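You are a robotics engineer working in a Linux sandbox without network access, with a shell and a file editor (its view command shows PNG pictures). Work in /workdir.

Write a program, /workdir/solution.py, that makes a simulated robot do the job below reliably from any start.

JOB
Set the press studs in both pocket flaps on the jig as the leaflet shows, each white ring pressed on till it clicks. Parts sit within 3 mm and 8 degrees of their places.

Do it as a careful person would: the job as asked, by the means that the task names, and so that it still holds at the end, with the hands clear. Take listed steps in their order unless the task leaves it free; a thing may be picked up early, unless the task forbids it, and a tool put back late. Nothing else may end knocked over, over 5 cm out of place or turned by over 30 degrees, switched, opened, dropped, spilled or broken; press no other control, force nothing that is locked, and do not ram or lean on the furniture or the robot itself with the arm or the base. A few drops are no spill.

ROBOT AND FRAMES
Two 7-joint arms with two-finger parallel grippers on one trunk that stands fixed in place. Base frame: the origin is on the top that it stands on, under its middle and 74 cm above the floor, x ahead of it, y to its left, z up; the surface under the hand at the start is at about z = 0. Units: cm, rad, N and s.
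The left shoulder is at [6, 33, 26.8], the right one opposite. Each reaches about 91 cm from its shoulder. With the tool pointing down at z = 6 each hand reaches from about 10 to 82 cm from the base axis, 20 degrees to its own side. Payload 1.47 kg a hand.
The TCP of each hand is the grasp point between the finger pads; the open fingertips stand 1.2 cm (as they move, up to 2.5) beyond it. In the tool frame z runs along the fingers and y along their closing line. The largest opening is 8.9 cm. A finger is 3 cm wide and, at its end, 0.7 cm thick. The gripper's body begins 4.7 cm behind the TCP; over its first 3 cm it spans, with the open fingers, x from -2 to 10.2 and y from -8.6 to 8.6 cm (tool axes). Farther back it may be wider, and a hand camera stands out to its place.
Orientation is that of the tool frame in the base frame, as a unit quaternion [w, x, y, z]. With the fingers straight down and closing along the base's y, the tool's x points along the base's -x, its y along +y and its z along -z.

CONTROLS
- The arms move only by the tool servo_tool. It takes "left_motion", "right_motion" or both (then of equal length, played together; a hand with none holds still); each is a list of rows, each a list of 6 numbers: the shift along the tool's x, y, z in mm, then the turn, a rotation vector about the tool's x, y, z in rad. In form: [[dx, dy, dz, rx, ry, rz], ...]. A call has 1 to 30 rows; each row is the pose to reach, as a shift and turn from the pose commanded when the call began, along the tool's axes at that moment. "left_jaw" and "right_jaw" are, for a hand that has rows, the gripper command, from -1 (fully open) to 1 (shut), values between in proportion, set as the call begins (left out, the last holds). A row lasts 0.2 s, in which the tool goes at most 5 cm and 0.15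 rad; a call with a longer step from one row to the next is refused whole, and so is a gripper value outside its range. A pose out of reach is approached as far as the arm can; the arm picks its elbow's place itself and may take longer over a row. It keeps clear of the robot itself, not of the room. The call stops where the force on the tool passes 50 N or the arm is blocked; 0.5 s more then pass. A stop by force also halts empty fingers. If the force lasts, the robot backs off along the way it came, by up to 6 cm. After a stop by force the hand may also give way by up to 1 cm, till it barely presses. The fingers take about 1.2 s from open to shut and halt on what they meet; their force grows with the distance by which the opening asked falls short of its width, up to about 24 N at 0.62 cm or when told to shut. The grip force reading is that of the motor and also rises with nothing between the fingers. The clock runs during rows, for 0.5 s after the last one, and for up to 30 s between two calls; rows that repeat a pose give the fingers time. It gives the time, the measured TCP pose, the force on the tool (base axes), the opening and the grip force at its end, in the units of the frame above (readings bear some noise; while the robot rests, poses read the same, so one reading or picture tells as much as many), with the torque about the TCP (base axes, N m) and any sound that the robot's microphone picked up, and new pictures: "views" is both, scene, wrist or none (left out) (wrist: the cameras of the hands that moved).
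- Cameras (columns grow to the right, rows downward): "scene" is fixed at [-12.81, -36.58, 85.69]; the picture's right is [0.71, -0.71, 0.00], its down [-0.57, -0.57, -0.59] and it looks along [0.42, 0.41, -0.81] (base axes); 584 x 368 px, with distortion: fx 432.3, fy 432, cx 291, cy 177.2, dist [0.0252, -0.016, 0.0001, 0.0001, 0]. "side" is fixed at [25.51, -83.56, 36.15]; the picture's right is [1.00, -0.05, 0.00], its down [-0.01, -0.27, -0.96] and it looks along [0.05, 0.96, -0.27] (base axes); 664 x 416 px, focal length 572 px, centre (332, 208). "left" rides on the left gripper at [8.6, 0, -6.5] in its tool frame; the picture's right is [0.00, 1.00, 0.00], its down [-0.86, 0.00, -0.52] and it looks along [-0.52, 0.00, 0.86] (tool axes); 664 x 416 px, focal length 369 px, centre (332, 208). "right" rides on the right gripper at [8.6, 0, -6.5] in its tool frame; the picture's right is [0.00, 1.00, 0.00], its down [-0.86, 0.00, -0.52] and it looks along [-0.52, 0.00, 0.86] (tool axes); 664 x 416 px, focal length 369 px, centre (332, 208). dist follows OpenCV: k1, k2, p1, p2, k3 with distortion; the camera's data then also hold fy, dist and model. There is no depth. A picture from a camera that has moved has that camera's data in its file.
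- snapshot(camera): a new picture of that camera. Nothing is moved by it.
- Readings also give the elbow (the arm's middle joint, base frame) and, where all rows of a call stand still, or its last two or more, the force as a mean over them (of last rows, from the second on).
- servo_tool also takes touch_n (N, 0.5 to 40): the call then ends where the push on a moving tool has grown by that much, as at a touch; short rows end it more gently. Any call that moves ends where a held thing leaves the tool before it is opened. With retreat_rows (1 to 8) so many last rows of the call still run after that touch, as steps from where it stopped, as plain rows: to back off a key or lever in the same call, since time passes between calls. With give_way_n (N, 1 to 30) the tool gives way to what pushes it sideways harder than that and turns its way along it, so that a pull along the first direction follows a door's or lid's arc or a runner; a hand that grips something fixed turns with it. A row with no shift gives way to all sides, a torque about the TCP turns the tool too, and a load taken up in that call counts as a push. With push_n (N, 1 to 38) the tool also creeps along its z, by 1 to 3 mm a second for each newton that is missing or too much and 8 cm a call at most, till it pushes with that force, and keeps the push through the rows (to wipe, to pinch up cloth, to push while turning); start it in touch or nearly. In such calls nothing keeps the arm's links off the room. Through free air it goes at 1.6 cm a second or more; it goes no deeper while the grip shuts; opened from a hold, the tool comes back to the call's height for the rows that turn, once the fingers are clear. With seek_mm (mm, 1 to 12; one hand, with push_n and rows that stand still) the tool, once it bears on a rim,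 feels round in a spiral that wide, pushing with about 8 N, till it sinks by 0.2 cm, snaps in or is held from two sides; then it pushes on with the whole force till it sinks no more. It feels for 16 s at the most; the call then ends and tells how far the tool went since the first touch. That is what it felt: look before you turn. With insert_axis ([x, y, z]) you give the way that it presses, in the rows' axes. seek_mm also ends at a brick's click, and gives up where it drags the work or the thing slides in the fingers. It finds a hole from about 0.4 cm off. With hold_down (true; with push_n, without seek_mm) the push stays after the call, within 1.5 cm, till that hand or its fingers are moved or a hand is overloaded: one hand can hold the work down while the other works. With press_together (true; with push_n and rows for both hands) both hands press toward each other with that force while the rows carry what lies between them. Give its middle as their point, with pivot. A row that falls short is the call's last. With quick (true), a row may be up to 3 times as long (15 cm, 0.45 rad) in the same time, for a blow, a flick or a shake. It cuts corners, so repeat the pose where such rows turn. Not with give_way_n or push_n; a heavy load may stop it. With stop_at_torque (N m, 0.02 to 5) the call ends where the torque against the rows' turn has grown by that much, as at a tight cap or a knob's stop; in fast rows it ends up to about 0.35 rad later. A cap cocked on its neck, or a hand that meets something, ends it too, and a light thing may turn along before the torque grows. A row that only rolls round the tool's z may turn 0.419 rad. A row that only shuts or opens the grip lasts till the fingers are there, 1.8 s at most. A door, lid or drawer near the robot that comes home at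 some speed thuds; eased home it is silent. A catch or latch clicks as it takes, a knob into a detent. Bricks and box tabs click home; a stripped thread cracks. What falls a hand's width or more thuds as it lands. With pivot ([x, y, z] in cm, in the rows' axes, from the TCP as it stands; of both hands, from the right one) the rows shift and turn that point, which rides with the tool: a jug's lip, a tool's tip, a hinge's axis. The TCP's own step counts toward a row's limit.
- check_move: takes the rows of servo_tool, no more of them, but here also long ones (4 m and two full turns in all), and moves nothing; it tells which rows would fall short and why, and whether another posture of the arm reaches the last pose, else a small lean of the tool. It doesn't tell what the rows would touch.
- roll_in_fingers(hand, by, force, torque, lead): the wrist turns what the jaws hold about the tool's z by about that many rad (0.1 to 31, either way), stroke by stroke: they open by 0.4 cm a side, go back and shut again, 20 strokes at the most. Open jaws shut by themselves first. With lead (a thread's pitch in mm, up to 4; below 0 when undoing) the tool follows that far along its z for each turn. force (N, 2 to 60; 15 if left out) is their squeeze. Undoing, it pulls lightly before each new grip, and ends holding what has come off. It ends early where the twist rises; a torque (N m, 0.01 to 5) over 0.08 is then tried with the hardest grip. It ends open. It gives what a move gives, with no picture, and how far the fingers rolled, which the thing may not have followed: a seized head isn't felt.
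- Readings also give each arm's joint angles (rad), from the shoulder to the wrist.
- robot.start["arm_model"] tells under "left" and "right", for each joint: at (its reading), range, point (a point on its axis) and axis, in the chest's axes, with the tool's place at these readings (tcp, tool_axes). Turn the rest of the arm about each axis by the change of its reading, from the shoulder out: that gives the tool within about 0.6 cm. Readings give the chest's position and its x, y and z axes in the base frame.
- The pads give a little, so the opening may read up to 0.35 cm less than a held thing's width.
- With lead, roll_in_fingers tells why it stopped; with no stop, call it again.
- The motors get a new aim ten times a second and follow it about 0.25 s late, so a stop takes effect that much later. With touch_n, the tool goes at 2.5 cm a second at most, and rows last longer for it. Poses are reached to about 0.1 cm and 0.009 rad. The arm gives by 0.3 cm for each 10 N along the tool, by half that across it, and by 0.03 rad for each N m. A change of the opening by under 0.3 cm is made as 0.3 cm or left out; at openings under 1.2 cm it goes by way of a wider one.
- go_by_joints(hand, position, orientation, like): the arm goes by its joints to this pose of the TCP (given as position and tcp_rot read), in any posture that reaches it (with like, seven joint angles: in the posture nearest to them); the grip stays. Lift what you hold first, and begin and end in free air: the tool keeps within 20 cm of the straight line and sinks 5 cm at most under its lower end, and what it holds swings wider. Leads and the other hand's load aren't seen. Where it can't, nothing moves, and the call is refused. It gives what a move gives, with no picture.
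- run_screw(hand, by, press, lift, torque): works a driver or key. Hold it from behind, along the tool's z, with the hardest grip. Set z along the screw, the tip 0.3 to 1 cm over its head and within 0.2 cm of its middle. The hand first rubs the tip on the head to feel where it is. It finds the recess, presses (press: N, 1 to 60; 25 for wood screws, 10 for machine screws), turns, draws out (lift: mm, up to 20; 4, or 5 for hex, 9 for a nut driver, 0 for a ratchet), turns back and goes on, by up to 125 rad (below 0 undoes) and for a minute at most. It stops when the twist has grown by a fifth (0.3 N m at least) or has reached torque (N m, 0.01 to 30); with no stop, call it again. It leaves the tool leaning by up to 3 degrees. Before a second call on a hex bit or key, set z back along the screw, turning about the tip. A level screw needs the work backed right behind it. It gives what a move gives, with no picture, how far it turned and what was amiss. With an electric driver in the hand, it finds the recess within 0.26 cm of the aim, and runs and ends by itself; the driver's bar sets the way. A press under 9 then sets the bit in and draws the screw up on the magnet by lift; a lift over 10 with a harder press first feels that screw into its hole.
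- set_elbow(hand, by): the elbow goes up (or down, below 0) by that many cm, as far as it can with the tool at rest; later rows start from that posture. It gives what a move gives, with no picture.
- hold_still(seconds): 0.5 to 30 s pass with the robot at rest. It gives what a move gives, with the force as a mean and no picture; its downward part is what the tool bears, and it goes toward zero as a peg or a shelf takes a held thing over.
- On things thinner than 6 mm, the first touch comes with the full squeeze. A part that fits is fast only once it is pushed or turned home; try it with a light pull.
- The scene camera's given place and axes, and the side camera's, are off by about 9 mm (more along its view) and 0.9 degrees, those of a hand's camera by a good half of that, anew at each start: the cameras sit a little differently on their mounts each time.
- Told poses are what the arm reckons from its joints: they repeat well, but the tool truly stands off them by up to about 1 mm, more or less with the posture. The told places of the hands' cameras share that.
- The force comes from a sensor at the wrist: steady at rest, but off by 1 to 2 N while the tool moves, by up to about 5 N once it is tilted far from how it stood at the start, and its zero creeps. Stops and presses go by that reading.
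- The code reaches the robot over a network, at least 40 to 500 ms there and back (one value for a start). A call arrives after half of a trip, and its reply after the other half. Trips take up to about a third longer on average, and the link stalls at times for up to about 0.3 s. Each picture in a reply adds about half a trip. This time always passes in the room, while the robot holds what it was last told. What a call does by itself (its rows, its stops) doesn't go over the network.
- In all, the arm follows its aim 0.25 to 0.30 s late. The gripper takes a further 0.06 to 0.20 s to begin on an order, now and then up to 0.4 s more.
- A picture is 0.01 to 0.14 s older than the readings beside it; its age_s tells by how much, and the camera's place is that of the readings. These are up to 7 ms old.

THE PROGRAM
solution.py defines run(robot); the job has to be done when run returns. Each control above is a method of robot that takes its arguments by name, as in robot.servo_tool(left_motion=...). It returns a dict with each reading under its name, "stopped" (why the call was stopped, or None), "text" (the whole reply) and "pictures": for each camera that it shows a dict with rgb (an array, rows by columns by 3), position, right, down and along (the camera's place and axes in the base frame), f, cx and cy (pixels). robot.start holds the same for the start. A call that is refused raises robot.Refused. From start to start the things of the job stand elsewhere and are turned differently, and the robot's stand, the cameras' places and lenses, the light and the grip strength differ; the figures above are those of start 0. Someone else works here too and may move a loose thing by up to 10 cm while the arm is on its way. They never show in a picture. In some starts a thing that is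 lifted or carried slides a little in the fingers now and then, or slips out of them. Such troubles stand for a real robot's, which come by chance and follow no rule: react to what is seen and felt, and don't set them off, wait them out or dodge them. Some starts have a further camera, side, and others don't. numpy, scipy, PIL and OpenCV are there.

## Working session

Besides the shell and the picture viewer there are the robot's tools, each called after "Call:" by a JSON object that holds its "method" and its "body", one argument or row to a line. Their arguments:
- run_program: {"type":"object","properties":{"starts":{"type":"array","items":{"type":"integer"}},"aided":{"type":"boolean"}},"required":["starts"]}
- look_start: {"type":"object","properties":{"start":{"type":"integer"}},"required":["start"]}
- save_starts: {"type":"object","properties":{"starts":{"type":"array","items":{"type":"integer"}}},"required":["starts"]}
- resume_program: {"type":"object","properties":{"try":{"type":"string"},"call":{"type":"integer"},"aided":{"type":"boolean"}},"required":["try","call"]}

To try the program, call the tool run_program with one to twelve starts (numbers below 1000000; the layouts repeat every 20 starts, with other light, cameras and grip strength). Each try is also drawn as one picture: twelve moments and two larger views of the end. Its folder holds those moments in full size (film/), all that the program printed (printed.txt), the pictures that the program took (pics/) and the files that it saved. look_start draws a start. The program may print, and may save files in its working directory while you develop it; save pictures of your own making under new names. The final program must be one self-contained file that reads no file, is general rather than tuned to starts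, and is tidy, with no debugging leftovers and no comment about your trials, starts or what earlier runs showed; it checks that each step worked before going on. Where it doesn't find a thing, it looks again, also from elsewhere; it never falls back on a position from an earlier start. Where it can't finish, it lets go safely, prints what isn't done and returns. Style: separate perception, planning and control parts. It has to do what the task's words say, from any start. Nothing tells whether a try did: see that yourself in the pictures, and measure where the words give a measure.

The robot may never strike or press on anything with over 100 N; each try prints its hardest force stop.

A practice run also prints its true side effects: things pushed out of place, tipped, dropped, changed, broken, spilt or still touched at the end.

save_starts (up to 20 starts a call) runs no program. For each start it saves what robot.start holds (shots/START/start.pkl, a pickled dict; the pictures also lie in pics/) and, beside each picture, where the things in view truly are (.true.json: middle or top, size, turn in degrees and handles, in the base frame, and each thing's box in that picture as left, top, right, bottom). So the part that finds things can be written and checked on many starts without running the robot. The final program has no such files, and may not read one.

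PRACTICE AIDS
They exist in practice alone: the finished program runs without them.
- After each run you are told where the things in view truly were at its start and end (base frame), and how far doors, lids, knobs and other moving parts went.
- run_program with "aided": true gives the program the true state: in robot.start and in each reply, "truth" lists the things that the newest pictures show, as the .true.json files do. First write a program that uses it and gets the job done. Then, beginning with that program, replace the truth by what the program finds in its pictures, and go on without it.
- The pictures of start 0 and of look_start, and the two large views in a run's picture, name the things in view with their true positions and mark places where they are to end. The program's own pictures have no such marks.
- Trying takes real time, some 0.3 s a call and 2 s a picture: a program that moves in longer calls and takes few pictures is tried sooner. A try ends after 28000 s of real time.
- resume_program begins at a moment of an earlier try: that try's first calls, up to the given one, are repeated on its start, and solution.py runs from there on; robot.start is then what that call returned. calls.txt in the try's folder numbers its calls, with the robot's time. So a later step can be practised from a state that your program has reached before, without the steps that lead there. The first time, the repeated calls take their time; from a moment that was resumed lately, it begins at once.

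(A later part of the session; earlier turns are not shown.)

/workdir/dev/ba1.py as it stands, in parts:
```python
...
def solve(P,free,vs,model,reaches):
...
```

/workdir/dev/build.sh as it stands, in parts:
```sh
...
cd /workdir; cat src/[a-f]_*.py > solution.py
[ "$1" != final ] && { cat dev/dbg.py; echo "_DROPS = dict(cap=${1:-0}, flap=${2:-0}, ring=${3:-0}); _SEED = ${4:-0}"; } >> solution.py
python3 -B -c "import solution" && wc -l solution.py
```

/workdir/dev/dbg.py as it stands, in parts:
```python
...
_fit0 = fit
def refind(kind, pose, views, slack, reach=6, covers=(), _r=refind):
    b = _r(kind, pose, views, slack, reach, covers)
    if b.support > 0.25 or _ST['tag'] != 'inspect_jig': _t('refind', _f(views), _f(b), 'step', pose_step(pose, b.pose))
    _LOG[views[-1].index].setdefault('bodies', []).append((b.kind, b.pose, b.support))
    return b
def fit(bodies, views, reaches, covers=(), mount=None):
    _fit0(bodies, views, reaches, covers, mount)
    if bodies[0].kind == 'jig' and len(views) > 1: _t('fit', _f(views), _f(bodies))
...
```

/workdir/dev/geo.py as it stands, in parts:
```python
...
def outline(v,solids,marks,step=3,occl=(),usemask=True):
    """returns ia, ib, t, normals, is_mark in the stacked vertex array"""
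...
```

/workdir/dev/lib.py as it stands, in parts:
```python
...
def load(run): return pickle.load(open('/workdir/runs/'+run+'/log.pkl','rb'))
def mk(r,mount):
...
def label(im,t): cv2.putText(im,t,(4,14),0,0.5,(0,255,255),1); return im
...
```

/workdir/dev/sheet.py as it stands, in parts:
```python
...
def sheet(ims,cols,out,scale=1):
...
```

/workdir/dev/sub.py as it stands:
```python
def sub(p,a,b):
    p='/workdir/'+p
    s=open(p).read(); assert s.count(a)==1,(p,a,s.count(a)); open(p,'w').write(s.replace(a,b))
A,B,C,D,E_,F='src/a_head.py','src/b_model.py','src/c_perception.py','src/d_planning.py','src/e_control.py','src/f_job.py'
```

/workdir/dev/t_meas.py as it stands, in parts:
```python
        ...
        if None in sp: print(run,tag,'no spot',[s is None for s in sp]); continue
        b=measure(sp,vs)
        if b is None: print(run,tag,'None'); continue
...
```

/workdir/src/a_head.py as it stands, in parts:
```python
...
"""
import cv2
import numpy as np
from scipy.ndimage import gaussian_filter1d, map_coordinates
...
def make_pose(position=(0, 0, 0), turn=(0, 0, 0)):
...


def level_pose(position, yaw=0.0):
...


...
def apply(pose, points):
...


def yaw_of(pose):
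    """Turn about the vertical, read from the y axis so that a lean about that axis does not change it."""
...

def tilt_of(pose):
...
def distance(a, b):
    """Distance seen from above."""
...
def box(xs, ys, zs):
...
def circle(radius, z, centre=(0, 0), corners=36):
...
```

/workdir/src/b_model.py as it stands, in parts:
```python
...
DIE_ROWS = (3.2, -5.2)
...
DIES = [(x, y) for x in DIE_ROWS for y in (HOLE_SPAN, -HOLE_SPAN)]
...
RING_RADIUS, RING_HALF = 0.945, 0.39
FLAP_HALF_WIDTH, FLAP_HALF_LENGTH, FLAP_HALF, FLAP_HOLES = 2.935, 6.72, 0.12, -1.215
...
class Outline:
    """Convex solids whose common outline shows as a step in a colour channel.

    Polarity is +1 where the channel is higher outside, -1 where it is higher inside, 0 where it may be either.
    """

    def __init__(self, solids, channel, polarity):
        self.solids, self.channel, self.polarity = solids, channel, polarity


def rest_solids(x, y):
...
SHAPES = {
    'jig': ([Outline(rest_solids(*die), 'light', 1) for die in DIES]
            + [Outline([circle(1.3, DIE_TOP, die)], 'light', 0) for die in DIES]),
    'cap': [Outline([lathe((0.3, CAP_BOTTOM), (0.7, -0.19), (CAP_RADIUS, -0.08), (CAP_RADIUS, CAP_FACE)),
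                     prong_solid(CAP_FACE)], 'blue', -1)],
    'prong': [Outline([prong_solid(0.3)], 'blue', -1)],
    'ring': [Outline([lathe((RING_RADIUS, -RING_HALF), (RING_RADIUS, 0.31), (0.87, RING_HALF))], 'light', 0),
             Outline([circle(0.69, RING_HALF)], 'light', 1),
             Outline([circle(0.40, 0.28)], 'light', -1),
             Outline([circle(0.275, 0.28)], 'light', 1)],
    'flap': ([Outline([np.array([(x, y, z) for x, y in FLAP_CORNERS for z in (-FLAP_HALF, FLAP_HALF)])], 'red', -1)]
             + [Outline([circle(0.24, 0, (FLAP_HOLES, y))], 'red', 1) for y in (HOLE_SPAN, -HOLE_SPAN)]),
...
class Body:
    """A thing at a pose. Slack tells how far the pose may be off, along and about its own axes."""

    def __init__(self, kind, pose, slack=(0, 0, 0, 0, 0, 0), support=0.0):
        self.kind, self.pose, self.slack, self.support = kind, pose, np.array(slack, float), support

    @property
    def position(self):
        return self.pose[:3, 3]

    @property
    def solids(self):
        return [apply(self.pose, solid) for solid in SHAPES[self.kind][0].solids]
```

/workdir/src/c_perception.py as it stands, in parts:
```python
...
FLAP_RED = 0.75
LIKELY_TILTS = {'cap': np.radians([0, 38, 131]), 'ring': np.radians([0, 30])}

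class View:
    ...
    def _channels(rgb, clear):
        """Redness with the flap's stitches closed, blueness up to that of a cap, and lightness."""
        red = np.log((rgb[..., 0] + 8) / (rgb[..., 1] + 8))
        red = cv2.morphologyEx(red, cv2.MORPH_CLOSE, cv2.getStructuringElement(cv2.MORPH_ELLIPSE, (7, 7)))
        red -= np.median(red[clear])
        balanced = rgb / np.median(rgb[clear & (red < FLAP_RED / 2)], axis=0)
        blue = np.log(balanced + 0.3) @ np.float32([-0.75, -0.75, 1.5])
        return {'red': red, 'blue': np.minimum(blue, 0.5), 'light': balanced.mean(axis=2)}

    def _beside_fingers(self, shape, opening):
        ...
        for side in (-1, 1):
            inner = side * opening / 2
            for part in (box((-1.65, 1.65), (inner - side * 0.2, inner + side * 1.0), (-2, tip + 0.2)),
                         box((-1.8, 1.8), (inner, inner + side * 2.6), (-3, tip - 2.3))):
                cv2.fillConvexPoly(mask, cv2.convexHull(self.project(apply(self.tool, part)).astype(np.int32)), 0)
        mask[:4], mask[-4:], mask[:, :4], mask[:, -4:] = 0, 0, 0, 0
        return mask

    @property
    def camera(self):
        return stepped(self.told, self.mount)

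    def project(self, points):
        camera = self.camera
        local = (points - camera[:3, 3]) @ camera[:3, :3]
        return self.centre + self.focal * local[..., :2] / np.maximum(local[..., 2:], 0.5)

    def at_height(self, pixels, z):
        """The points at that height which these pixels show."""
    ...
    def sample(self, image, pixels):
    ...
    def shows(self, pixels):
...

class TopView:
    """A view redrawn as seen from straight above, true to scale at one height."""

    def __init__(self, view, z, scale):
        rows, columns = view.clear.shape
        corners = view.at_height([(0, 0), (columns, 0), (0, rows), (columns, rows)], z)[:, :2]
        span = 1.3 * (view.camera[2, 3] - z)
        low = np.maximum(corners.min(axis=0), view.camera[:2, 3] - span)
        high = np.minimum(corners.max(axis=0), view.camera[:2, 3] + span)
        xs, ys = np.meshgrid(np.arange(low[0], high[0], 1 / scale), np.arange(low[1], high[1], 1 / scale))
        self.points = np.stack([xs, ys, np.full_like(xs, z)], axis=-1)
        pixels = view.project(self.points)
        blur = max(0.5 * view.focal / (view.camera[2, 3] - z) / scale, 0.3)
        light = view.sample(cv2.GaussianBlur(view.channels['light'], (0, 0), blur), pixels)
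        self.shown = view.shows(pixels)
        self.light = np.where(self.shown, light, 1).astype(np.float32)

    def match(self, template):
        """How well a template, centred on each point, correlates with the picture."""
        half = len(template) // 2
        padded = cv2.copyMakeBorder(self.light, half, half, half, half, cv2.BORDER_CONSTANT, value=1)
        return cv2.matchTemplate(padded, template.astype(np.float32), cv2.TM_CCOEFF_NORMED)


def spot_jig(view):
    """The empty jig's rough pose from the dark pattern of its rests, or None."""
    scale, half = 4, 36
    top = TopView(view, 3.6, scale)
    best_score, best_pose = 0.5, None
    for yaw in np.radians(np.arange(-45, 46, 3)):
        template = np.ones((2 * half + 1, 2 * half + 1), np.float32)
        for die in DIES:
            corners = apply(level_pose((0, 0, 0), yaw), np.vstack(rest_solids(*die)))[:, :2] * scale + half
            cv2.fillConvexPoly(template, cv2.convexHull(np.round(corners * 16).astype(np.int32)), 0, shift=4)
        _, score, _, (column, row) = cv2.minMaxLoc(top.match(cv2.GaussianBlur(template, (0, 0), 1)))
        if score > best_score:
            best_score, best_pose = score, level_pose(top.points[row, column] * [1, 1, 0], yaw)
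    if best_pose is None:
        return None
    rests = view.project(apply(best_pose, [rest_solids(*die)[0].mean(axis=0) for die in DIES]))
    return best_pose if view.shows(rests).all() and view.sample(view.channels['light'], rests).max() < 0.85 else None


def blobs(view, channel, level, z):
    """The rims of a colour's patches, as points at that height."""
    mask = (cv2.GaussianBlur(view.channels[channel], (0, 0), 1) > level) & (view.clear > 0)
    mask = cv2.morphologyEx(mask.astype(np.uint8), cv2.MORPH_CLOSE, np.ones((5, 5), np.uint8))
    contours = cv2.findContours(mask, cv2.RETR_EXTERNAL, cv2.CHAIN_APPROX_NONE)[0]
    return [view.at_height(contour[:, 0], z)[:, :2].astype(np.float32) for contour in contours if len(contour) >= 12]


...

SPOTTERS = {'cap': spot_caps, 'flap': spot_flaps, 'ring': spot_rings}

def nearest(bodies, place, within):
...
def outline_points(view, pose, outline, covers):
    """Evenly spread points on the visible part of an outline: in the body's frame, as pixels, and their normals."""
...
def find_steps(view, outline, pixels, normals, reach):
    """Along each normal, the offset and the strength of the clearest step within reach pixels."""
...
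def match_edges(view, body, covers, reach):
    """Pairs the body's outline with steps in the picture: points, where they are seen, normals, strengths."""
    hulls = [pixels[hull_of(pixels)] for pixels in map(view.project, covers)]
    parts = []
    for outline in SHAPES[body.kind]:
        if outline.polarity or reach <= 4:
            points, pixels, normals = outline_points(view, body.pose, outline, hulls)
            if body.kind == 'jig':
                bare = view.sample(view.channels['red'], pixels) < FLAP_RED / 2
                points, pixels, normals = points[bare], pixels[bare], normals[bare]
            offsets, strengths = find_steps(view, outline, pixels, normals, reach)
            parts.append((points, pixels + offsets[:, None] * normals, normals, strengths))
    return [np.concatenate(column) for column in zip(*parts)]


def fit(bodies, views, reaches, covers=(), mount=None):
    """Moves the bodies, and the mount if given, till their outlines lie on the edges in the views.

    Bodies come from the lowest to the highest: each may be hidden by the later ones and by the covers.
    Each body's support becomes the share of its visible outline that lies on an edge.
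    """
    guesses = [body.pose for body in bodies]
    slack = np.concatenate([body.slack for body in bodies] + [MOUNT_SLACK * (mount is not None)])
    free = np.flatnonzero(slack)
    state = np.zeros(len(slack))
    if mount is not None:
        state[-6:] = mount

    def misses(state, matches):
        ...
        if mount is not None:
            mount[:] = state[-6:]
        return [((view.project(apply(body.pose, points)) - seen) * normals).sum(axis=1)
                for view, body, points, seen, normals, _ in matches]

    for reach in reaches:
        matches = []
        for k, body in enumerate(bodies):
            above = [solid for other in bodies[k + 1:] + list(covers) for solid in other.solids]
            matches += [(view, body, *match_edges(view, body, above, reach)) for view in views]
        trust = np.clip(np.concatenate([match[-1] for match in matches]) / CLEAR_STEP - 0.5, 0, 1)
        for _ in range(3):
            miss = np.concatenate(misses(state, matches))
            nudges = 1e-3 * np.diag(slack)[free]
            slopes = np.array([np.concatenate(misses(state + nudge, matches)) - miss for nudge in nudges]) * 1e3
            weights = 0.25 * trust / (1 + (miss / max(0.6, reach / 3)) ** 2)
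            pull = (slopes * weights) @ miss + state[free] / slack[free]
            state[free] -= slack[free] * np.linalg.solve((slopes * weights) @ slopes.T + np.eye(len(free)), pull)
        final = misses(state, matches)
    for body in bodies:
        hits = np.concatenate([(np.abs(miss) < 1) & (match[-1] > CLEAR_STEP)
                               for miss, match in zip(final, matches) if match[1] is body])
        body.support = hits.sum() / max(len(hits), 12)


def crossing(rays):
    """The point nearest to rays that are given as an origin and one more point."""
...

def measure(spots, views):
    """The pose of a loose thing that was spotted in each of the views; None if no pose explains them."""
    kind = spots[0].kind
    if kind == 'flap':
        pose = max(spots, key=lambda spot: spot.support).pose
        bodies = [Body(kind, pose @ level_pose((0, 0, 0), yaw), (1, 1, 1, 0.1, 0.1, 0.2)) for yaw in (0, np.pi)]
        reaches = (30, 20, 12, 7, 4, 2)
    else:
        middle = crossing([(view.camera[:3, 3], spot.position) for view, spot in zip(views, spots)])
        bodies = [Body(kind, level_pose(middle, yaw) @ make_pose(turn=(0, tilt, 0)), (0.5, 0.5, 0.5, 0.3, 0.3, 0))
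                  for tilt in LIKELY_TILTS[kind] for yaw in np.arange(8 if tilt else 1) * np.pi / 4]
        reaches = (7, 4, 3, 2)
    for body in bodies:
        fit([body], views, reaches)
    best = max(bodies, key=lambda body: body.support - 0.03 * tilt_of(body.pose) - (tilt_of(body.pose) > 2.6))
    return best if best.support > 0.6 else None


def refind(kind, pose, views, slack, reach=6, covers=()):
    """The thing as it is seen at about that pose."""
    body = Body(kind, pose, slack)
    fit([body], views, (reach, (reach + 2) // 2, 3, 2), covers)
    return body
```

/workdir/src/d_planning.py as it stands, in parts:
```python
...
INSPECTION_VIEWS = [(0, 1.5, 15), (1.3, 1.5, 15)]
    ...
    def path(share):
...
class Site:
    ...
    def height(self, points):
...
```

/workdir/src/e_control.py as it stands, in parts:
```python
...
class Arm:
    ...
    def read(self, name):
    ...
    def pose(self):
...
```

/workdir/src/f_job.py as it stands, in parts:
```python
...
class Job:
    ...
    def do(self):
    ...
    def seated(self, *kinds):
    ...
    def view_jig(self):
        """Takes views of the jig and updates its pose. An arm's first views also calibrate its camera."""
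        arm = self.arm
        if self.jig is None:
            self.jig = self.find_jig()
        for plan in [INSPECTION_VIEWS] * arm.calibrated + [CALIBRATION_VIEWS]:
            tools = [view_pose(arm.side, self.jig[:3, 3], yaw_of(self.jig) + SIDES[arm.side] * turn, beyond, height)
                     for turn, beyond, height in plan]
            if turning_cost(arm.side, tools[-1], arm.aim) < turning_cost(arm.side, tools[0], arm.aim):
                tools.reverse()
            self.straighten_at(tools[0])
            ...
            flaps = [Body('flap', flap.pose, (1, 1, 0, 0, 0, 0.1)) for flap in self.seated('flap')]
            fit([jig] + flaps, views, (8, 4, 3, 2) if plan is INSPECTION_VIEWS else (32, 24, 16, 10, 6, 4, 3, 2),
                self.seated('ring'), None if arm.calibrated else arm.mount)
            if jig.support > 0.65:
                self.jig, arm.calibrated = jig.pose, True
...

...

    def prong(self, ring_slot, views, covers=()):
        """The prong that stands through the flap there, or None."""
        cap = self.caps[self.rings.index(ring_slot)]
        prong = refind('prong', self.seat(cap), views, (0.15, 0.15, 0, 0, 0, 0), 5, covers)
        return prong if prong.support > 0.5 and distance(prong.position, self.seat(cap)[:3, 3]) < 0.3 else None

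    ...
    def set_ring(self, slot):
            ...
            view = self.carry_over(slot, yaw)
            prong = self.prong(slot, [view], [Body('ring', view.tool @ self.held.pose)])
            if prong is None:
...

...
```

```bash
cd /workdir/dev; cat > e1.py <<'E'
from sub import *
sub(A,'import cv2\n','import copy\n\nimport cv2\n')
sub(B,'''    Polarity is +1 where the channel is higher outside, -1 where it is higher inside, 0 where it may be either.
    """

    def __init__(self, solids, channel, polarity):
        self.solids, self.channel, self.polarity = solids, channel, polarity
''','''    Polarity is +1 where the channel is higher outside, -1 where it is higher inside, 0 where it may be either.
    Face is +1 or -1 for an outline that shows only from that side along the thing's z.
    """

    def __init__(self, solids, channel, polarity, face=0):
        self.solids, self.channel, self.polarity, self.face = solids, channel, polarity, face
''')
sub(B,'''             Outline([circle(0.69, RING_HALF)], 'light', 1),
             Outline([circle(0.40, 0.28)], 'light', -1),
             Outline([circle(0.275, 0.28)], 'light', 1)],
''','''             Outline([circle(0.69, RING_HALF)], 'light', 1, face=1),
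             Outline([circle(0.40, 0.28)], 'light', -1, face=1),
             Outline([circle(0.275, 0.28)], 'light', 1, face=1),
             Outline([circle(0.325, -RING_HALF)], 'light', 1, face=-1)],
''')
sub(B,'''    """A thing at a pose. Slack tells how far the pose may be off, along and about its own axes."""

    def __init__(self, kind, pose, slack=(0, 0, 0, 0, 0, 0), support=0.0):
        self.kind, self.pose, self.slack, self.support = kind, pose, np.array(slack, float), support
''','''    """A thing at a pose. Slack tells how far the pose may be off, along and about its own axes.

    Support is the share of its outline that pictures bear out, evidence the points borne out less the others.
    """

    def __init__(self, kind, pose, slack=(0, 0, 0, 0, 0, 0), support=0.0):
        self.kind, self.pose, self.slack = kind, pose, np.array(slack, float)
        self.support, self.evidence = support, 0
''')
sub(C,"'ring': np.radians([0, 30])}","'ring': np.radians([0, 35, 90, 145, 180])}")
sub(C,'''        """Redness with the flap's stitches closed, blueness up to that of a cap, and lightness."""''',
'''        """Redness with the flap's stitches closed, blueness up to that of a cap, lightness, and whiteness in spots."""''')
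sub(C,'''        return {'red': red, 'blue': np.minimum(blue, 0.5), 'light': balanced.mean(axis=2)}
''','''        pale = cv2.GaussianBlur(balanced.min(axis=2), (0, 0), 1.5)
        white = pale / np.maximum(cv2.morphologyEx(pale, cv2.MORPH_OPEN, np.ones((45, 45), np.uint8)), 0.7)
        return {'red': red, 'blue': np.minimum(blue, 0.5), 'light': balanced.mean(axis=2), 'white': white}
''')
sub(C,'''    @property
    def camera(self):
''','''    def hiding(self, bodies):
        """The same view with these bodies blanked out."""
        view = copy.copy(self)
        view.clear = self.clear.copy()
        for body in bodies:
            for solid in body.solids:
                hull = cv2.convexHull(np.round(self.project(solid)).astype(np.int32))
                cv2.fillConvexPoly(view.clear, hull, 0)
                cv2.polylines(view.clear, [hull], True, 0, 7 if body.kind == 'flap' else 1)
        return view

    @property
    def camera(self):
''')
sub(C,'''    for outline in SHAPES[body.kind]:
        if outline.polarity or reach <= 4:
            points, pixels, normals = outline_points(view, body.pose, outline, hulls)
            if body.kind == 'jig':
                bare = view.sample(view.channels['red'], pixels) < FLAP_RED / 2
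                points, pixels, normals = points[bare], pixels[bare], normals[bare]
            offsets, strengths = find_steps(view, outline, pixels, normals, reach)
            parts.append((points, pixels + offsets[:, None] * normals, normals, strengths))
''','''    for outline in [outline for outline in outlines if outline.polarity or reach <= 4] or outlines:
        points, pixels, normals = outline_points(view, body.pose, outline, hulls)
        if body.kind == 'jig':
            bare = view.sample(view.channels['red'], pixels) < FLAP_RED / 2
            points, pixels, normals = points[bare], pixels[bare], normals[bare]
        offsets, strengths = find_steps(view, outline, pixels, normals, reach)
        parts.append((points, pixels + offsets[:, None] * normals, normals, strengths))
''')
sub(C,'''map(view.project, covers)]
''','''map(view.project, covers)]
    sight = np.linalg.solve(body.pose, view.camera)[:3, 3]
    outlines = [outline for outline in SHAPES[body.kind]
                if not outline.face or outline.face * sight[2] > 0.35 * np.linalg.norm(sight)]
''')
sub(C,'def fit(bodies, views, reaches, covers=(), mount=None):','def fit(bodies, views, reaches, mount=None):')
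sub(C,'''each may be hidden by the later ones and by the covers.
    Each body's support becomes the share of its visible outline that lies on an edge.
''','''each may be hidden by the later ones.
''')
sub(C,'bodies[k + 1:] + list(covers) for','bodies[k + 1:] for')
sub(C,'''        body.support = hits.sum() / max(len(hits), 12)
''','''        body.support, body.evidence = hits.sum() / max(len(hits), 12), 2 * hits.sum() - len(hits)
''')
sub(C,'def refind(kind, pose, views, slack, reach=6, covers=()):','def refind(kind, pose, views, slack, reach=6):')
sub(C,'3, 2), covers)','3, 2))')
sub(F,'''            fit([jig] + flaps, views, (8, 4, 3, 2) if plan is INSPECTION_VIEWS else (32, 24, 16, 10, 6, 4, 3, 2),
                self.seated('ring'), None if arm.calibrated else arm.mount)
''','''            reaches = (8, 4, 3, 2) if plan is INSPECTION_VIEWS else (32, 24, 16, 10, 6, 4, 3, 2)
            fit([jig] + flaps, views, reaches, None if arm.calibrated else arm.mount)
''')
sub(F,'def prong(self, ring_slot, views, covers=()):','def prong(self, ring_slot, views):')
sub(F,'0, 0, 0, 0), 5, covers)','0, 0, 0, 0), 5)')
sub(F,"self.prong(slot, [view], [Body('ring', view.tool @ self.held.pose)])","self.prong(slot, [view.hiding([Body('ring', view.tool @ self.held.pose)])])")
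sub('dev/dbg.py','''def refind(kind, pose, views, slack, reach=6, covers=(), _r=refind):
    b = _r(kind, pose, views, slack, reach, covers)''','''def refind(kind, pose, views, slack, reach=6, _r=refind):
    b = _r(kind, pose, views, slack, reach)''')
sub('dev/dbg.py','''def fit(bodies, views, reaches, covers=(), mount=None):
    _fit0(bodies, views, reaches, covers, mount)''','''def fit(bodies, views, reaches, mount=None):
    _fit0(bodies, views, reaches, mount)''')
E
python3 e1.py
cat > t8.py <<'E'
# white / hole spotting on logged survey views
from lib import *
runs=sys.argv[1:]; ims=[]
for run in runs:
    L=load(run)['views']; ks=[k for k,r in enumerate(L) if r['tag']=='fetch']
    for k in (ks[-1],):
        v=mk(L[k],L[k]['mount']); w=np.clip((v.channels['white']-1)*400,0,255).astype(np.uint8)
        im=L[k]['picture']['rgb'][:,:,::-1].copy(); w=cv2.cvtColor(w,cv2.COLOR_GRAY2BGR)
        ims+=[label(im,run),w]
sheet(ims,4,'/workdir/tmp/s.png',0.6)
E
python3 t8.py 013_start32 013_start39 012_start5 012_start6 012_start10 012_start11 012_start12 012_start13
```

```text
(no output)
```

View /workdir/tmp/s.png

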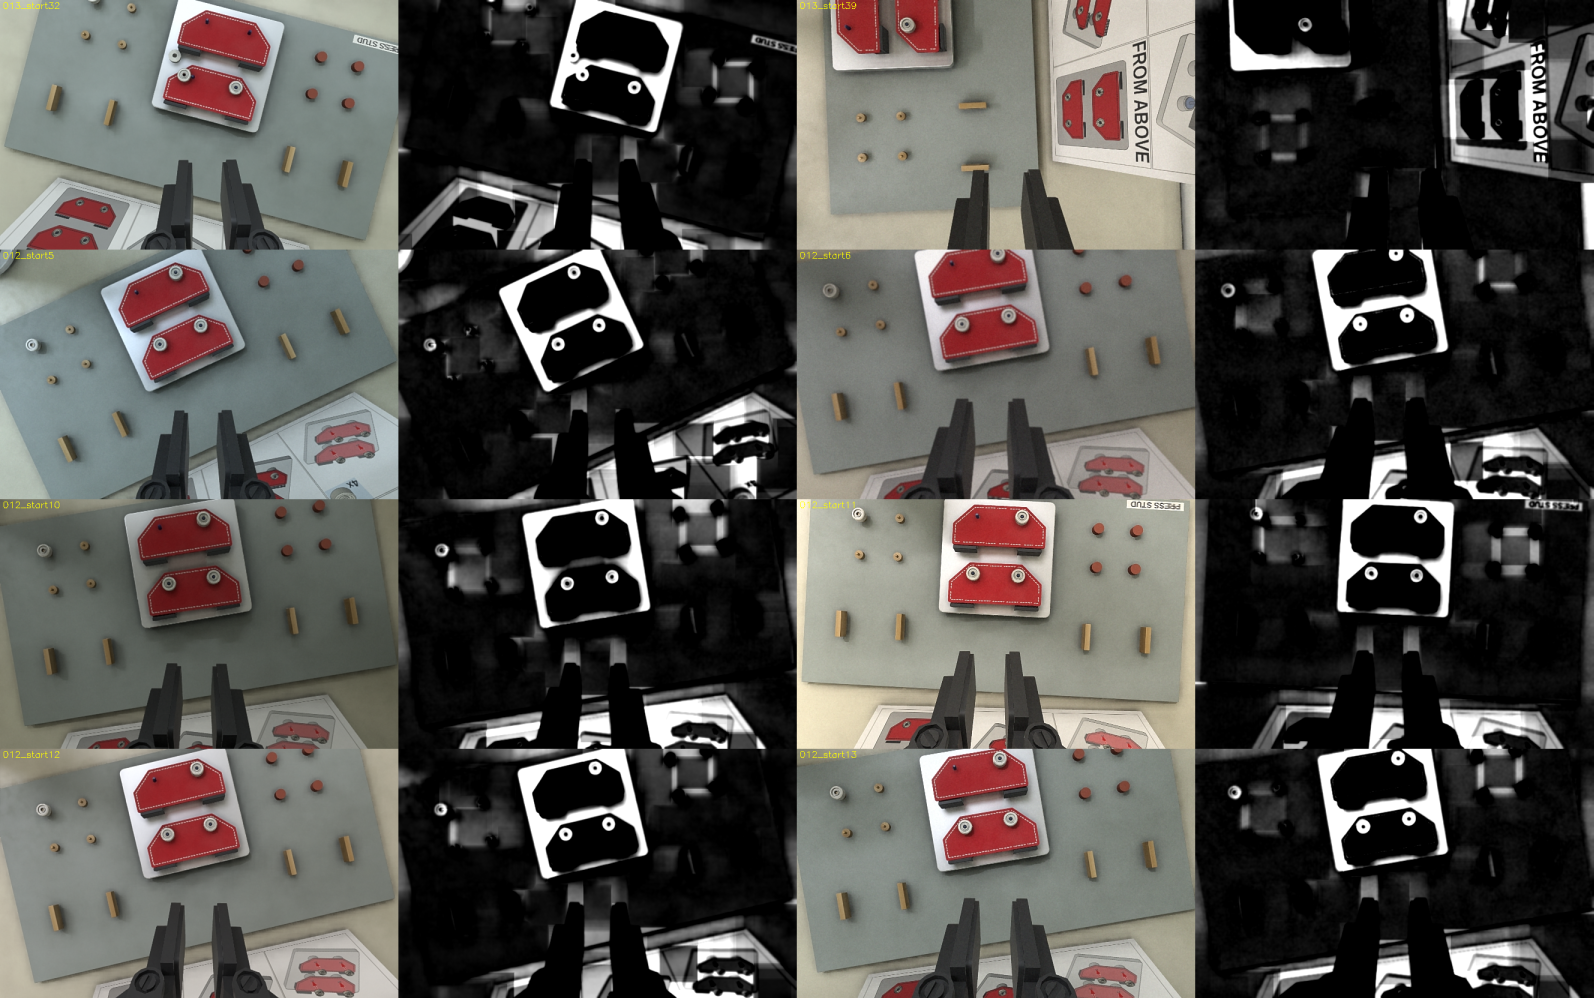

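```bash
cd /workdir/dev; cat > e2.py <<'E'
from sub import *
sub(C,'''        pale = cv2.GaussianBlur(balanced.min(axis=2), (0, 0), 1.5)
        white = pale / np.maximum(cv2.morphologyEx(pale, cv2.MORPH_OPEN, np.ones((45, 45), np.uint8)), 0.7)
''','''        pale = np.clip(64 * balanced.min(axis=2), 0, 255).astype(np.uint8)
        white = pale / np.maximum(cv2.medianBlur(pale, 91), np.float32(45))
''')
s=open('/workdir/'+C).read()
a=s.index('def blobs('); b=s.index('SPOTTERS = ')
s=s[:a]+'''def spot_patches(view, kind, z, channel, level, least_area):
    """Patches of a stud's size in which the channel passes that level."""
    mask = (cv2.GaussianBlur(view.channels[channel], (0, 0), 1) > level) & (view.clear > 0)
    mask = cv2.morphologyEx(mask.astype(np.uint8), cv2.MORPH_CLOSE, np.ones((5, 5), np.uint8))
    patches = []
    for contour in cv2.findContours(mask, cv2.RETR_EXTERNAL, cv2.CHAIN_APPROX_NONE)[0]:
        rim = view.at_height(contour[:, 0], z)[:, :2].astype(np.float32)
        moments = cv2.moments(rim)
        if least_area < moments['m00'] < 5.5 and np.ptp(rim, axis=0).max() < 3.6:
            patches.append(Body(kind, level_pose((moments['m10'] / moments['m00'], moments['m01'] / moments['m00'], z))))
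    return patches


def distinct(bodies):
    """Of bodies at the same place, the first."""
    return [body for k, body in enumerate(bodies) if nearest(bodies[:k], body.position, 1.4) is None]


def spot_caps(view, z):
    """Blue patches. The lower level catches a cap that glare has made pale."""
    return distinct(spot_patches(view, 'cap', z, 'blue', 0.27, 0.6) + spot_patches(view, 'cap', z, 'blue', 0.17, 1.5))


def spot_rings(view, z):
    """Rings by the bands of their grooved face, else by the hole in their plain face, else as white patches."""
    top = TopView(view, z + RING_HALF, 12)
    radius = np.hypot(*np.mgrid[-14:15, -14:15]) / top.scale
    grooved = np.select([radius < 0.27, radius < 0.42, radius < 0.69, radius < 0.96], [0.1, 0.9, 0.65, 1.0], 0.45)
    plain = (radius[6:-6, 6:-6] > 0.32).astype(float)
    light, red, blue = (cv2.GaussianBlur(top.image(channel), (0, 0), 1) for channel in ('light', 'red', 'blue'))
    face = (np.abs(radius - 0.62) < 0.07).astype(np.uint8)
    holed = (cv2.erode(light, face) > np.maximum(1.25 * light, 0.7)) & (cv2.dilate(np.maximum(red, blue), face) < 0.2)
    rings = []
    for score in (top.match(grooved), top.match(plain) * holed):
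        peaks = (score == cv2.dilate(score, np.ones((15, 15), np.uint8))) & (score > 0.55) & top.shown
        rings += [Body('ring', level_pose(point - [0, 0, RING_HALF]),support=s+len(rings)*0) for point,s in zip(top.points[peaks],score[peaks])]
    return distinct(rings + spot_patches(view, 'ring', z, 'white', 1.25, 1.0))


def spot_flaps(view, z):
    """Lays a flap's shape over what is red, one flap after the other; support is the share of it that is red."""
    top, half = TopView(view, z, 3), 23
    votes = np.where(top.image('red') > FLAP_RED, 1, -1).astype(np.float32) * top.shown
    flaps = []
    for _ in DIE_ROWS:
        choices = []
        for yaw in np.radians(np.arange(0, 360, 6)):
            shape = top.draw([apply(level_pose((0, 0, 0), yaw), Body('flap', np.eye(4)).solids[0])], half)
            tally = cv2.filter2D(votes, -1, shape / shape.sum(), borderType=cv2.BORDER_CONSTANT)
            _, share, _, (column, row) = cv2.minMaxLoc(tally)
            choices.append(Body('flap', level_pose(top.points[row, column], yaw), support=share))
        flap = max(choices, key=lambda choice: choice.support)
        if flap.support > 0.25:
            flaps.append(flap)
            local = apply(np.linalg.inv(flap.pose), top.points)
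            votes[(np.abs(local[..., :2]) < [FLAP_HALF_WIDTH + 0.7, FLAP_HALF_LENGTH + 1]).all(axis=2)] = 0
    return flaps


'''+s[b:]
a=s.index('class TopView'); b=s.index('def spot_jig')
s=s[:a]+'''class TopView:
    """A view redrawn as seen from straight above, true to scale (points per cm) at one height."""

    def __init__(self, view, z, scale):
        self.view, self.scale = view, scale
        rows, columns = view.clear.shape
        corners = view.at_height([(0, 0), (columns, 0), (0, rows), (columns, rows)], z)[:, :2]
        span = 1.3 * (view.camera[2, 3] - z)
        low = np.maximum(corners.min(axis=0), view.camera[:2, 3] - span)
        high = np.minimum(corners.max(axis=0), view.camera[:2, 3] + span)
        xs, ys = np.meshgrid(np.arange(low[0], high[0], 1 / scale), np.arange(low[1], high[1], 1 / scale))
        self.points = np.stack([xs, ys, np.full_like(xs, z)], axis=-1)
        self.pixels = view.project(self.points)
        self.blur = max(0.5 * view.focal / (view.camera[2, 3] - z) / scale, 0.3)
        self.shown = view.shows(self.pixels)
        self.light = np.where(self.shown, self.image('light'), np.float32(1))

    def image(self, channel):
        return self.view.sample(cv2.GaussianBlur(self.view.channels[channel], (0, 0), self.blur), self.pixels)

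    def draw(self, solids, half):
        """A template that is 1 on these solids, which lie about the origin, and 0 elsewhere."""
        template = np.zeros((2 * half + 1, 2 * half + 1), np.float32)
        for solid in solids:
            corners = np.round(16 * (solid[:, :2] * self.scale + half)).astype(np.int32)
            cv2.fillConvexPoly(template, cv2.convexHull(corners), 1, shift=4)
        return template

    def match(self, template):
        """How well a template, centred on each point, correlates with the lightness."""
        half = len(template) // 2
        padded = cv2.copyMakeBorder(self.light, half, half, half, half, cv2.BORDER_CONSTANT, value=1)
        softened = cv2.GaussianBlur(template.astype(np.float32), (0, 0), 0.9)
        return cv2.matchTemplate(padded, softened, cv2.TM_CCOEFF_NORMED)


'''+s[b:]
open('/workdir/'+C,'w').write(s)
sub(C,'''    scale, half = 4, 36
    top = TopView(view, 3.6, scale)
''','''    top = TopView(view, 3.6, 4)
''')
sub(C,'''        template = np.ones((2 * half + 1, 2 * half + 1), np.float32)
        for die in DIES:
            corners = apply(level_pose((0, 0, 0), yaw), np.vstack(rest_solids(*die)))[:, :2] * scale + half
            cv2.fillConvexPoly(template, cv2.convexHull(np.round(corners * 16).astype(np.int32)), 0, shift=4)
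        _, score, _, (column, row) = cv2.minMaxLoc(top.match(cv2.GaussianBlur(template, (0, 0), 1)))
''','''        rests = [apply(level_pose((0, 0, 0), yaw), np.vstack(rest_solids(*die))) for die in DIES]
        _, score, _, (column, row) = cv2.minMaxLoc(top.match(1 - top.draw(rests, 36)))
''')
E
python3 e2.py
cat > t9.py <<'E'
# ring spotting on logged views: misses and false spots
from lib import *
import os,collections
ims=[]; tot=collections.Counter(); t0=time.time(); n=0
for run in [os.path.basename(p) for a in sys.argv[1:] for p in sorted(glob.glob('/workdir/runs/'+a+'*'))]:
    L=load(run)['views']
    J=next((t for r in L for t in r['truth'] or [] if 'jig' in t['name']),None)
    ks=[k for k,r in enumerate(L) if r['tag'] in('fetch',)]; ks=ks[::max(1,len(ks)//5)]+[k for k,r in enumerate(L) if r['tag']=='look_closely'][-2:]
    bx=max(b[1][0,3] for r in L for b in r.get('bodies',[]) if b[0]=='cap' and r['tag']=='inspect_jig' and b[2]>.8)-3.2
    for k in ks:
        r=L[k]; v=mk(r,r['mount']); n+=1
        T=[t for t in r['truth'] if t['name'].endswith('ring')]
        S=spot_rings(v,1.3)
        P=[v.project(np.array(t['centre'],float)) for t in T]
        sc=v.focal/(v.camera[2,3]-1.3)
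        for s in S:
            if s.position[0]<bx+22 and min([np.linalg.norm(v.project(s.position)-p) for p in P]+[999])>1.3*sc:
                tot['fp']+=1; ims.append(label(draw(v,[],2,s.position,50),f'F{run[-2:]} {s.support:.2f}'))
        for t,p in zip(T,P):
            if v.shows(v.project(np.array(t['centre'])+box((-1,1),(-1,1),(0,)))).all() and distance(t['centre'],v.camera[:3,3])<v.camera[2,3]:
                tot['vis']+=1
                if min([np.linalg.norm(v.project(s.position)-p) for s in S]+[999])>1.0*sc:
                    tot['miss']+=1; ims.append(label(draw(v,[],2,t['centre'],50),f'M{run[-2:]} v{k}'))
print(tot,n,(time.time()-t0)/n)
sheet(ims[:120],12,'/workdir/tmp/s.png',1)
E
python3 t9.py 012 013
```

```text
Counter({'vis': 392, 'fp': 101}) 127 0.12574765062707616
```

View /workdir/tmp/s.png

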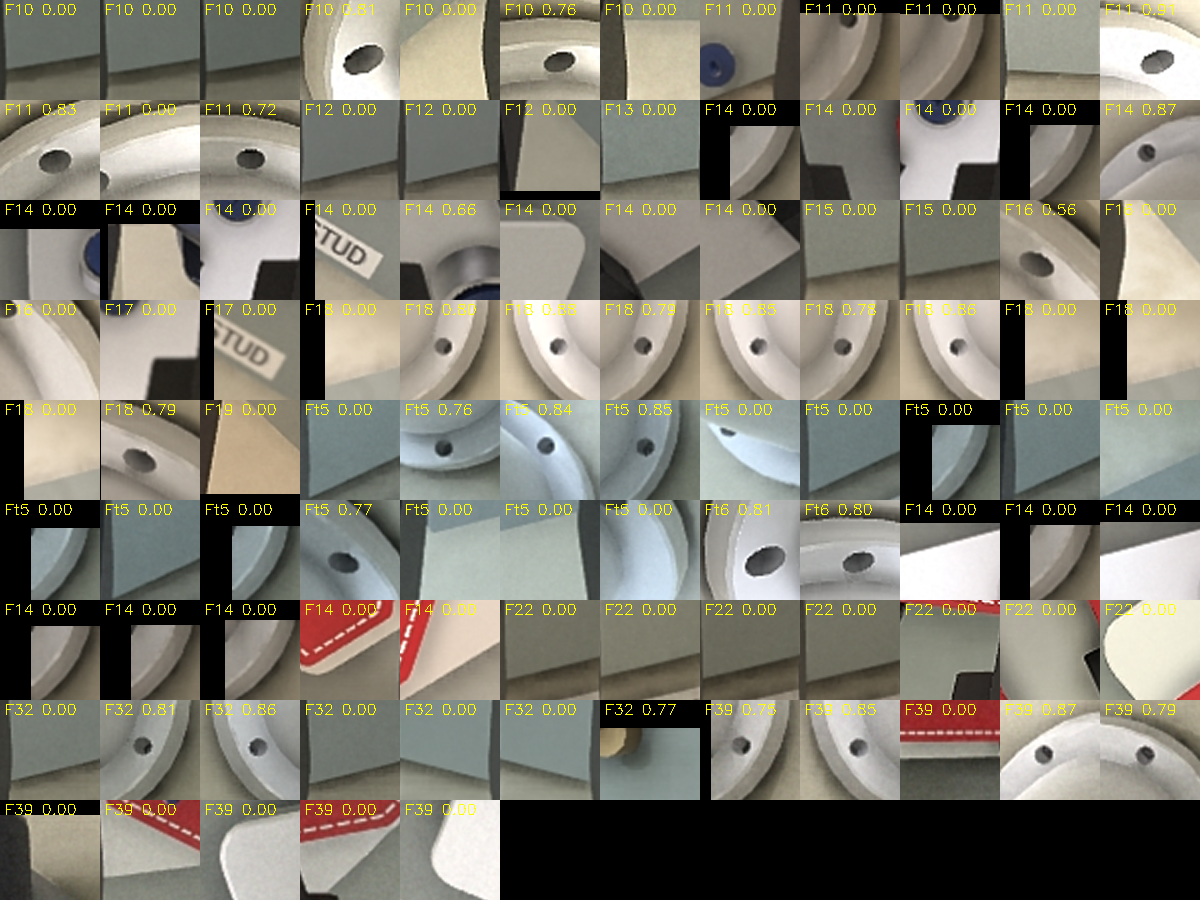

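```bash
cd /workdir/dev; cat > e3.py <<'E'
from sub import *
sub(C,'''        pale = np.clip(64 * balanced.min(axis=2), 0, 255).astype(np.uint8)
        white = pale / np.maximum(cv2.medianBlur(pale, 91), np.float32(45))
''','')
sub(C,"'white': white}","'white': balanced.min(axis=2)}")
sub(C,"lightness, and whiteness in spots.","lightness and whiteness.")
s=open('/workdir/'+C).read()
a=s.index('def spot_patches('); b=s.index('def spot_flaps')
s=s[:a]+'''def distinct(bodies):
    """Of bodies at the same place, the first."""
    return [body for k, body in enumerate(bodies) if nearest(bodies[:k], body.position, 1.4) is None]


def spot_caps(view, z):
    """Blue patches of a cap's size. The lower level catches a cap that glare has made pale."""
    blue, caps = cv2.GaussianBlur(view.channels['blue'], (0, 0), 1), []
    for level, least_area in ((0.27, 0.6), (0.17, 1.5)):
        mask = cv2.morphologyEx((blue > level) * view.clear, cv2.MORPH_CLOSE, np.ones((5, 5), np.uint8))
        for contour in cv2.findContours(mask, cv2.RETR_EXTERNAL, cv2.CHAIN_APPROX_NONE)[0]:
            rim = view.at_height(contour[:, 0], z)[:, :2].astype(np.float32)
            moments = cv2.moments(rim)
            if least_area < moments['m00'] < 5.5 and np.ptp(rim, axis=0).max() < 3.6:
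                middle = (moments['m10'] / moments['m00'], moments['m01'] / moments['m00'], z)
                caps.append(Body('cap', level_pose(middle)))
    return distinct(caps)


def spot_rings(view, z):
    """Rings by the bands of their grooved face, else by the hole in their plain face, else as lone white patches."""
    top = TopView(view, z + RING_HALF, 12)
    light, white = top.image('light'), np.where(top.shown, top.image('white'), np.float32(9))
    tint = np.maximum(top.image('red'), top.image('blue'))
    radius = np.hypot(*np.mgrid[-14:15, -14:15]) / top.scale
    grooved = np.select([radius < 0.27, radius < 0.42, radius < 0.69, radius < 0.96], [0.1, 0.9, 0.65, 1.0], 0.45)
    holed = (-top.most_around(-light, 0.62) > np.maximum(1.25 * light, 0.7)) & (top.most_around(tint, 0.62) < 0.2)
    lone = white > 1.12 * top.most_around(white, 1.8)
    rings = []
    for n, (score, least) in enumerate(((top.match(grooved), 0.55), (top.match(radius[6:-6, 6:-6] > 0.32) * holed, 0.55),
                         (cv2.GaussianBlur(np.float32(lone & top.shown), (0, 0), 5), 0.3))):
        peaks = (score == cv2.dilate(score, np.ones((15, 15), np.uint8))) & (score > least) & top.shown
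        rings += [Body('ring', level_pose(point - [0, 0, RING_HALF]), support=s+n) for point,s in zip(top.points[peaks],score[peaks])]
    return distinct(rings)


'''+s[b:]
open('/workdir/'+C,'w').write(s)
sub(C,'''    def draw(self, solids, half):''','''    def most_around(self, image, radius):
        """For each point, the image's highest value on a circle about it."""
        half = round(radius * self.scale)
        return cv2.dilate(image, cv2.circle(np.zeros((2 * half + 1, 2 * half + 1), np.uint8), (half, half), half, 1))

    def draw(self, solids, half):''')
E
python3 e3.py; sed -i 's/if s.position\[0\]<bx+22 and/if s.position[0]<bx+22 and min(distance(s.position,shoulder(q)) for q in SIDES)>11 and/' t9.py; python3 t9.py 012 013 010
```

```text
Counter({'vis': 542, 'fp': 5, 'miss': 4}) 174 0.12991262578416143
```

View /workdir/tmp/s.png

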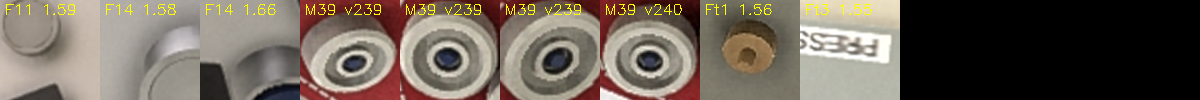

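```bash
cd /workdir/dev; cat > e4.py <<'E'
from sub import *
def between(F,a,b,new):
    p='/workdir/'+F; s=open(p).read(); i=s.index(a); j=s.index(b,i); open(p,'w').write(s[:i]+new+s[j:])
between(C,"    rings = []\n    for n, (score","def spot_flaps",'''    scores = [(top.match(grooved), 0.55), (top.match(radius[6:-6, 6:-6] > 0.32) * holed, 0.68),
              (cv2.GaussianBlur(np.float32(lone & top.shown), (0, 0), 5), 0.3)]
    rings = []
    for score, least in scores:
        peaks = (score == cv2.dilate(score, np.ones((15, 15), np.uint8))) & (score > least) & top.shown
        rings += [Body('ring', level_pose(point - [0, 0, RING_HALF])) for point in top.points[peaks]]
    return distinct(rings)


''')
sub(C,'''    top, half = TopView(view, z, 3), 23
''','''    top = TopView(view, z, 3)
''')
sub(C,"top.draw([apply(level_pose((0, 0, 0), yaw), Body('flap', np.eye(4)).solids[0])], half)","top.draw(Body('flap', level_pose((0, 0, 0), yaw)).solids, 23)")
between(C,"def measure(","def refind(",'''def measure(spots, views, flaps):
    """The pose of a loose thing that was spotted in each of the views; None if no pose explains them.

    The flaps that are laid hide what lies lower than they do.
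    """
    kind = spots[0].kind
    if kind == 'flap':
        view, spot = max(zip(views, spots), key=lambda pair: pair[1].support)
        starts = [level_pose(view.at_height(view.project(spot.position), z), yaw_of(spot.pose) + turn)
                  for z in (1.5, 3, 4.5) for turn in (0, np.pi)]
        slack, reaches = (1, 1, 1, 0.2, 0.2, 0.2), (30, 20, 12, 7, 4, 2)
    else:
        middle = crossing([(view.camera[:3, 3], spot.position) for view, spot in zip(views, spots)])
        views = [view.hiding([flap for flap in flaps if flap.position[2] > middle[2] + 0.3]) for view in views]
        starts = [level_pose(middle, yaw) @ make_pose(turn=(0, np.radians(tilt), 0))
                  for tilt in LIKELY_TILTS[kind] for yaw in np.arange(8 if tilt % 180 else 1) * np.pi / 4]
        slack, reaches = (0.5, 0.5, 0.5, 0.3, 0.3, 0), (7, 4, 3, 2)
    bodies = [Body(kind, start, slack) for start in starts]
    for body in bodies:
        fit([body], views, reaches)
    likely = [body for body in bodies if body.support > 0.6 and tilt_of(body.pose) < MOST_TILT[kind]]
    return max(likely, key=lambda body: body.evidence * (1 - 0.06 * tilt_of(body.pose)), default=None)


''')
sub(C,"LIKELY_TILTS = {'cap': np.radians([0, 38, 131]), 'ring': np.radians([0, 35, 90, 145, 180])}",
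"LIKELY_TILTS = {'cap': (0, 38, 131), 'ring': (0, 35, 90, 145, 180)}\nMOST_TILT = {'cap': 2.6, 'ring': np.inf, 'flap': 0.9}")
E
python3 e4.py; sed -i 's/b=measure(sp,vs)/b=measure(sp,vs,[])/' t_meas.py; python3 t_meas.py | cut -c1-150
cat > t10.py <<'E'
# re-measure every pair of close looks in the logs
from lib import *
import os
pat=sys.argv[1]; E=[]; only=sys.argv[2:] 
for run in [os.path.basename(p) for p in sorted(glob.glob('/workdir/runs/'+pat+'*'))]:
    L=load(run)['views']; seen=set()
    for k in range(len(L)-1):
        if L[k]['tag']=='look_closely' and L[k+1]['tag']=='look_closely' and L[k-1]['tag']!='look_closely':
            kind={2:'cap',3:'ring',7:'flap'}[round(L[k]['opening'])]
            if only and kind not in only: continue
            T=[t for t in L[k]['truth'] if t['name'].endswith(kind)]
            if not T: continue
            t=min(T,key=lambda t:distance(t['centre'],L[k]['tool'][:3,3])); c=np.array(t['centre'],float)
            key=(kind,*c.round())
            if distance(c,L[k]['tool'][:3,3])>(6 if kind=='flap' else 2.5) or key in seen: continue
            seen.add(key)
            vs=[mk(r,r['mount']) for r in L[k:k+2]]; z=L[k]['tool'][2,3]-{'cap':8,'ring':7.5,'flap':11}[kind]
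            t0=time.time(); sp=[nearest(SPOTTERS[kind](v,z),c,6 if kind=='flap' else 2.5) for v in vs]
            if None in sp: print(run,k,kind,c,t['tilt'],'no spot'); continue
            b=measure(sp,vs,[]); dt=time.time()-t0
            if b is None: print(run,k,kind,c,t['tilt'],'None'); continue
            e=apply(b.pose,(0,0,.45 if kind=='cap' else 0))-c; et=np.degrees(tilt_of(b.pose))-t['tilt']; E.append(np.r_[e,et,b.support,dt])
            if t['tilt']>4 or abs(e).max()>.22 or abs(et)>7 or b.support<.7: print(run,k,kind,c,t['tilt'],'err',e.round(2),'%.0f sup %.2f'%(et,b.support))
print(len(E),np.mean(E,0),np.std(E,0))
E
python3 t10.py 013 ring & python3 t10.py 012 ring flap > ../tmp/o2.txt; wait; cat ../tmp/o2.txt
```

```text
006_start8 cap0 no spot [False, True]
start8 cap1 err [ 0.06 -0.09 -0.03] tilt 132/131 sup 0.90
start8 cap2 err [-0.02 -0.15  0.06] tilt 2/0 sup 1.00
start4 cap1 err [-0.18  0.14  0.04] tilt 40/37 sup 0.95
start4 cap3 err [-0.03  0.06 -0.04] tilt 42/43 sup 0.95
start7 cap3 err [ 0.    0.04 -0.04] tilt 28/30 sup 0.94
start7 ring0 err [ 0.01  0.02 -0.04] tilt 6/0 sup 0.90
start9 cap0 err [-0.04 -0.02  0.07] tilt 35/35 sup 0.99
start17 cap1 err [ 0.1  -0.03  0.06] tilt 35/38 sup 0.96
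start16 ring0 err [ 0.17  0.02 -0.04] tilt 1/0 sup 0.97
007_start19 cap1 no spot [True, True]
start24 cap1 err [-0.07  0.09  0.06] tilt 36/37 sup 1.00
start24 cap3 err [ 0.08  0.02 -0.11] tilt 41/43 sup 0.99
48 [ 0.024  0.016 -0.001  1.735  0.977] [0.065 0.071 0.04  1.779 0.035]
006_start8 10 miss 0 fp [[-0.0, -2.0]]
006_start15 5 miss 0 fp []
007_start4 12 miss 0 fp [[4.0, -28.0]]
007_start7 14 miss 0 fp [[4.0, -28.0]]
007_start9 9 miss 0 fp [[30.0, -2.0]]
007_start17 9 miss 0 fp []
007_start16 9 miss 0 fp []
007_start18 11 miss 0 fp []
007_start19 16 miss 0 fp []
007_start24 12 miss 0 fp []
007_start26 12 miss 0 fp []
013_start14 62 ring [29.4 -2.   4.7] 32 err [-0.1  -0.04  0.02] 2 sup 0.89
013_start14 88 ring [ 20.7 -26.    1.9] 0 err [ 0.05 -0.09  0.01] 7 sup 0.94
013_start22 62 ring [34.4  3.   4.7] 31 err [ 0.09 -0.02 -0.02] 2 sup 0.89
013_start39 76 ring [27.3  2.1  4.3] 180 err [-0.02 -0.05 -0.05] -3 sup 0.99
15 [-0.005 -0.008 -0.027  1.6    0.951  0.407] [0.058 0.05  0.037 2.058 0.031 0.008]
67 [ 0.024  0.025 -0.01   1.445  0.939  0.426] [0.063 0.064 0.049 1.101 0.036 0.059]
```

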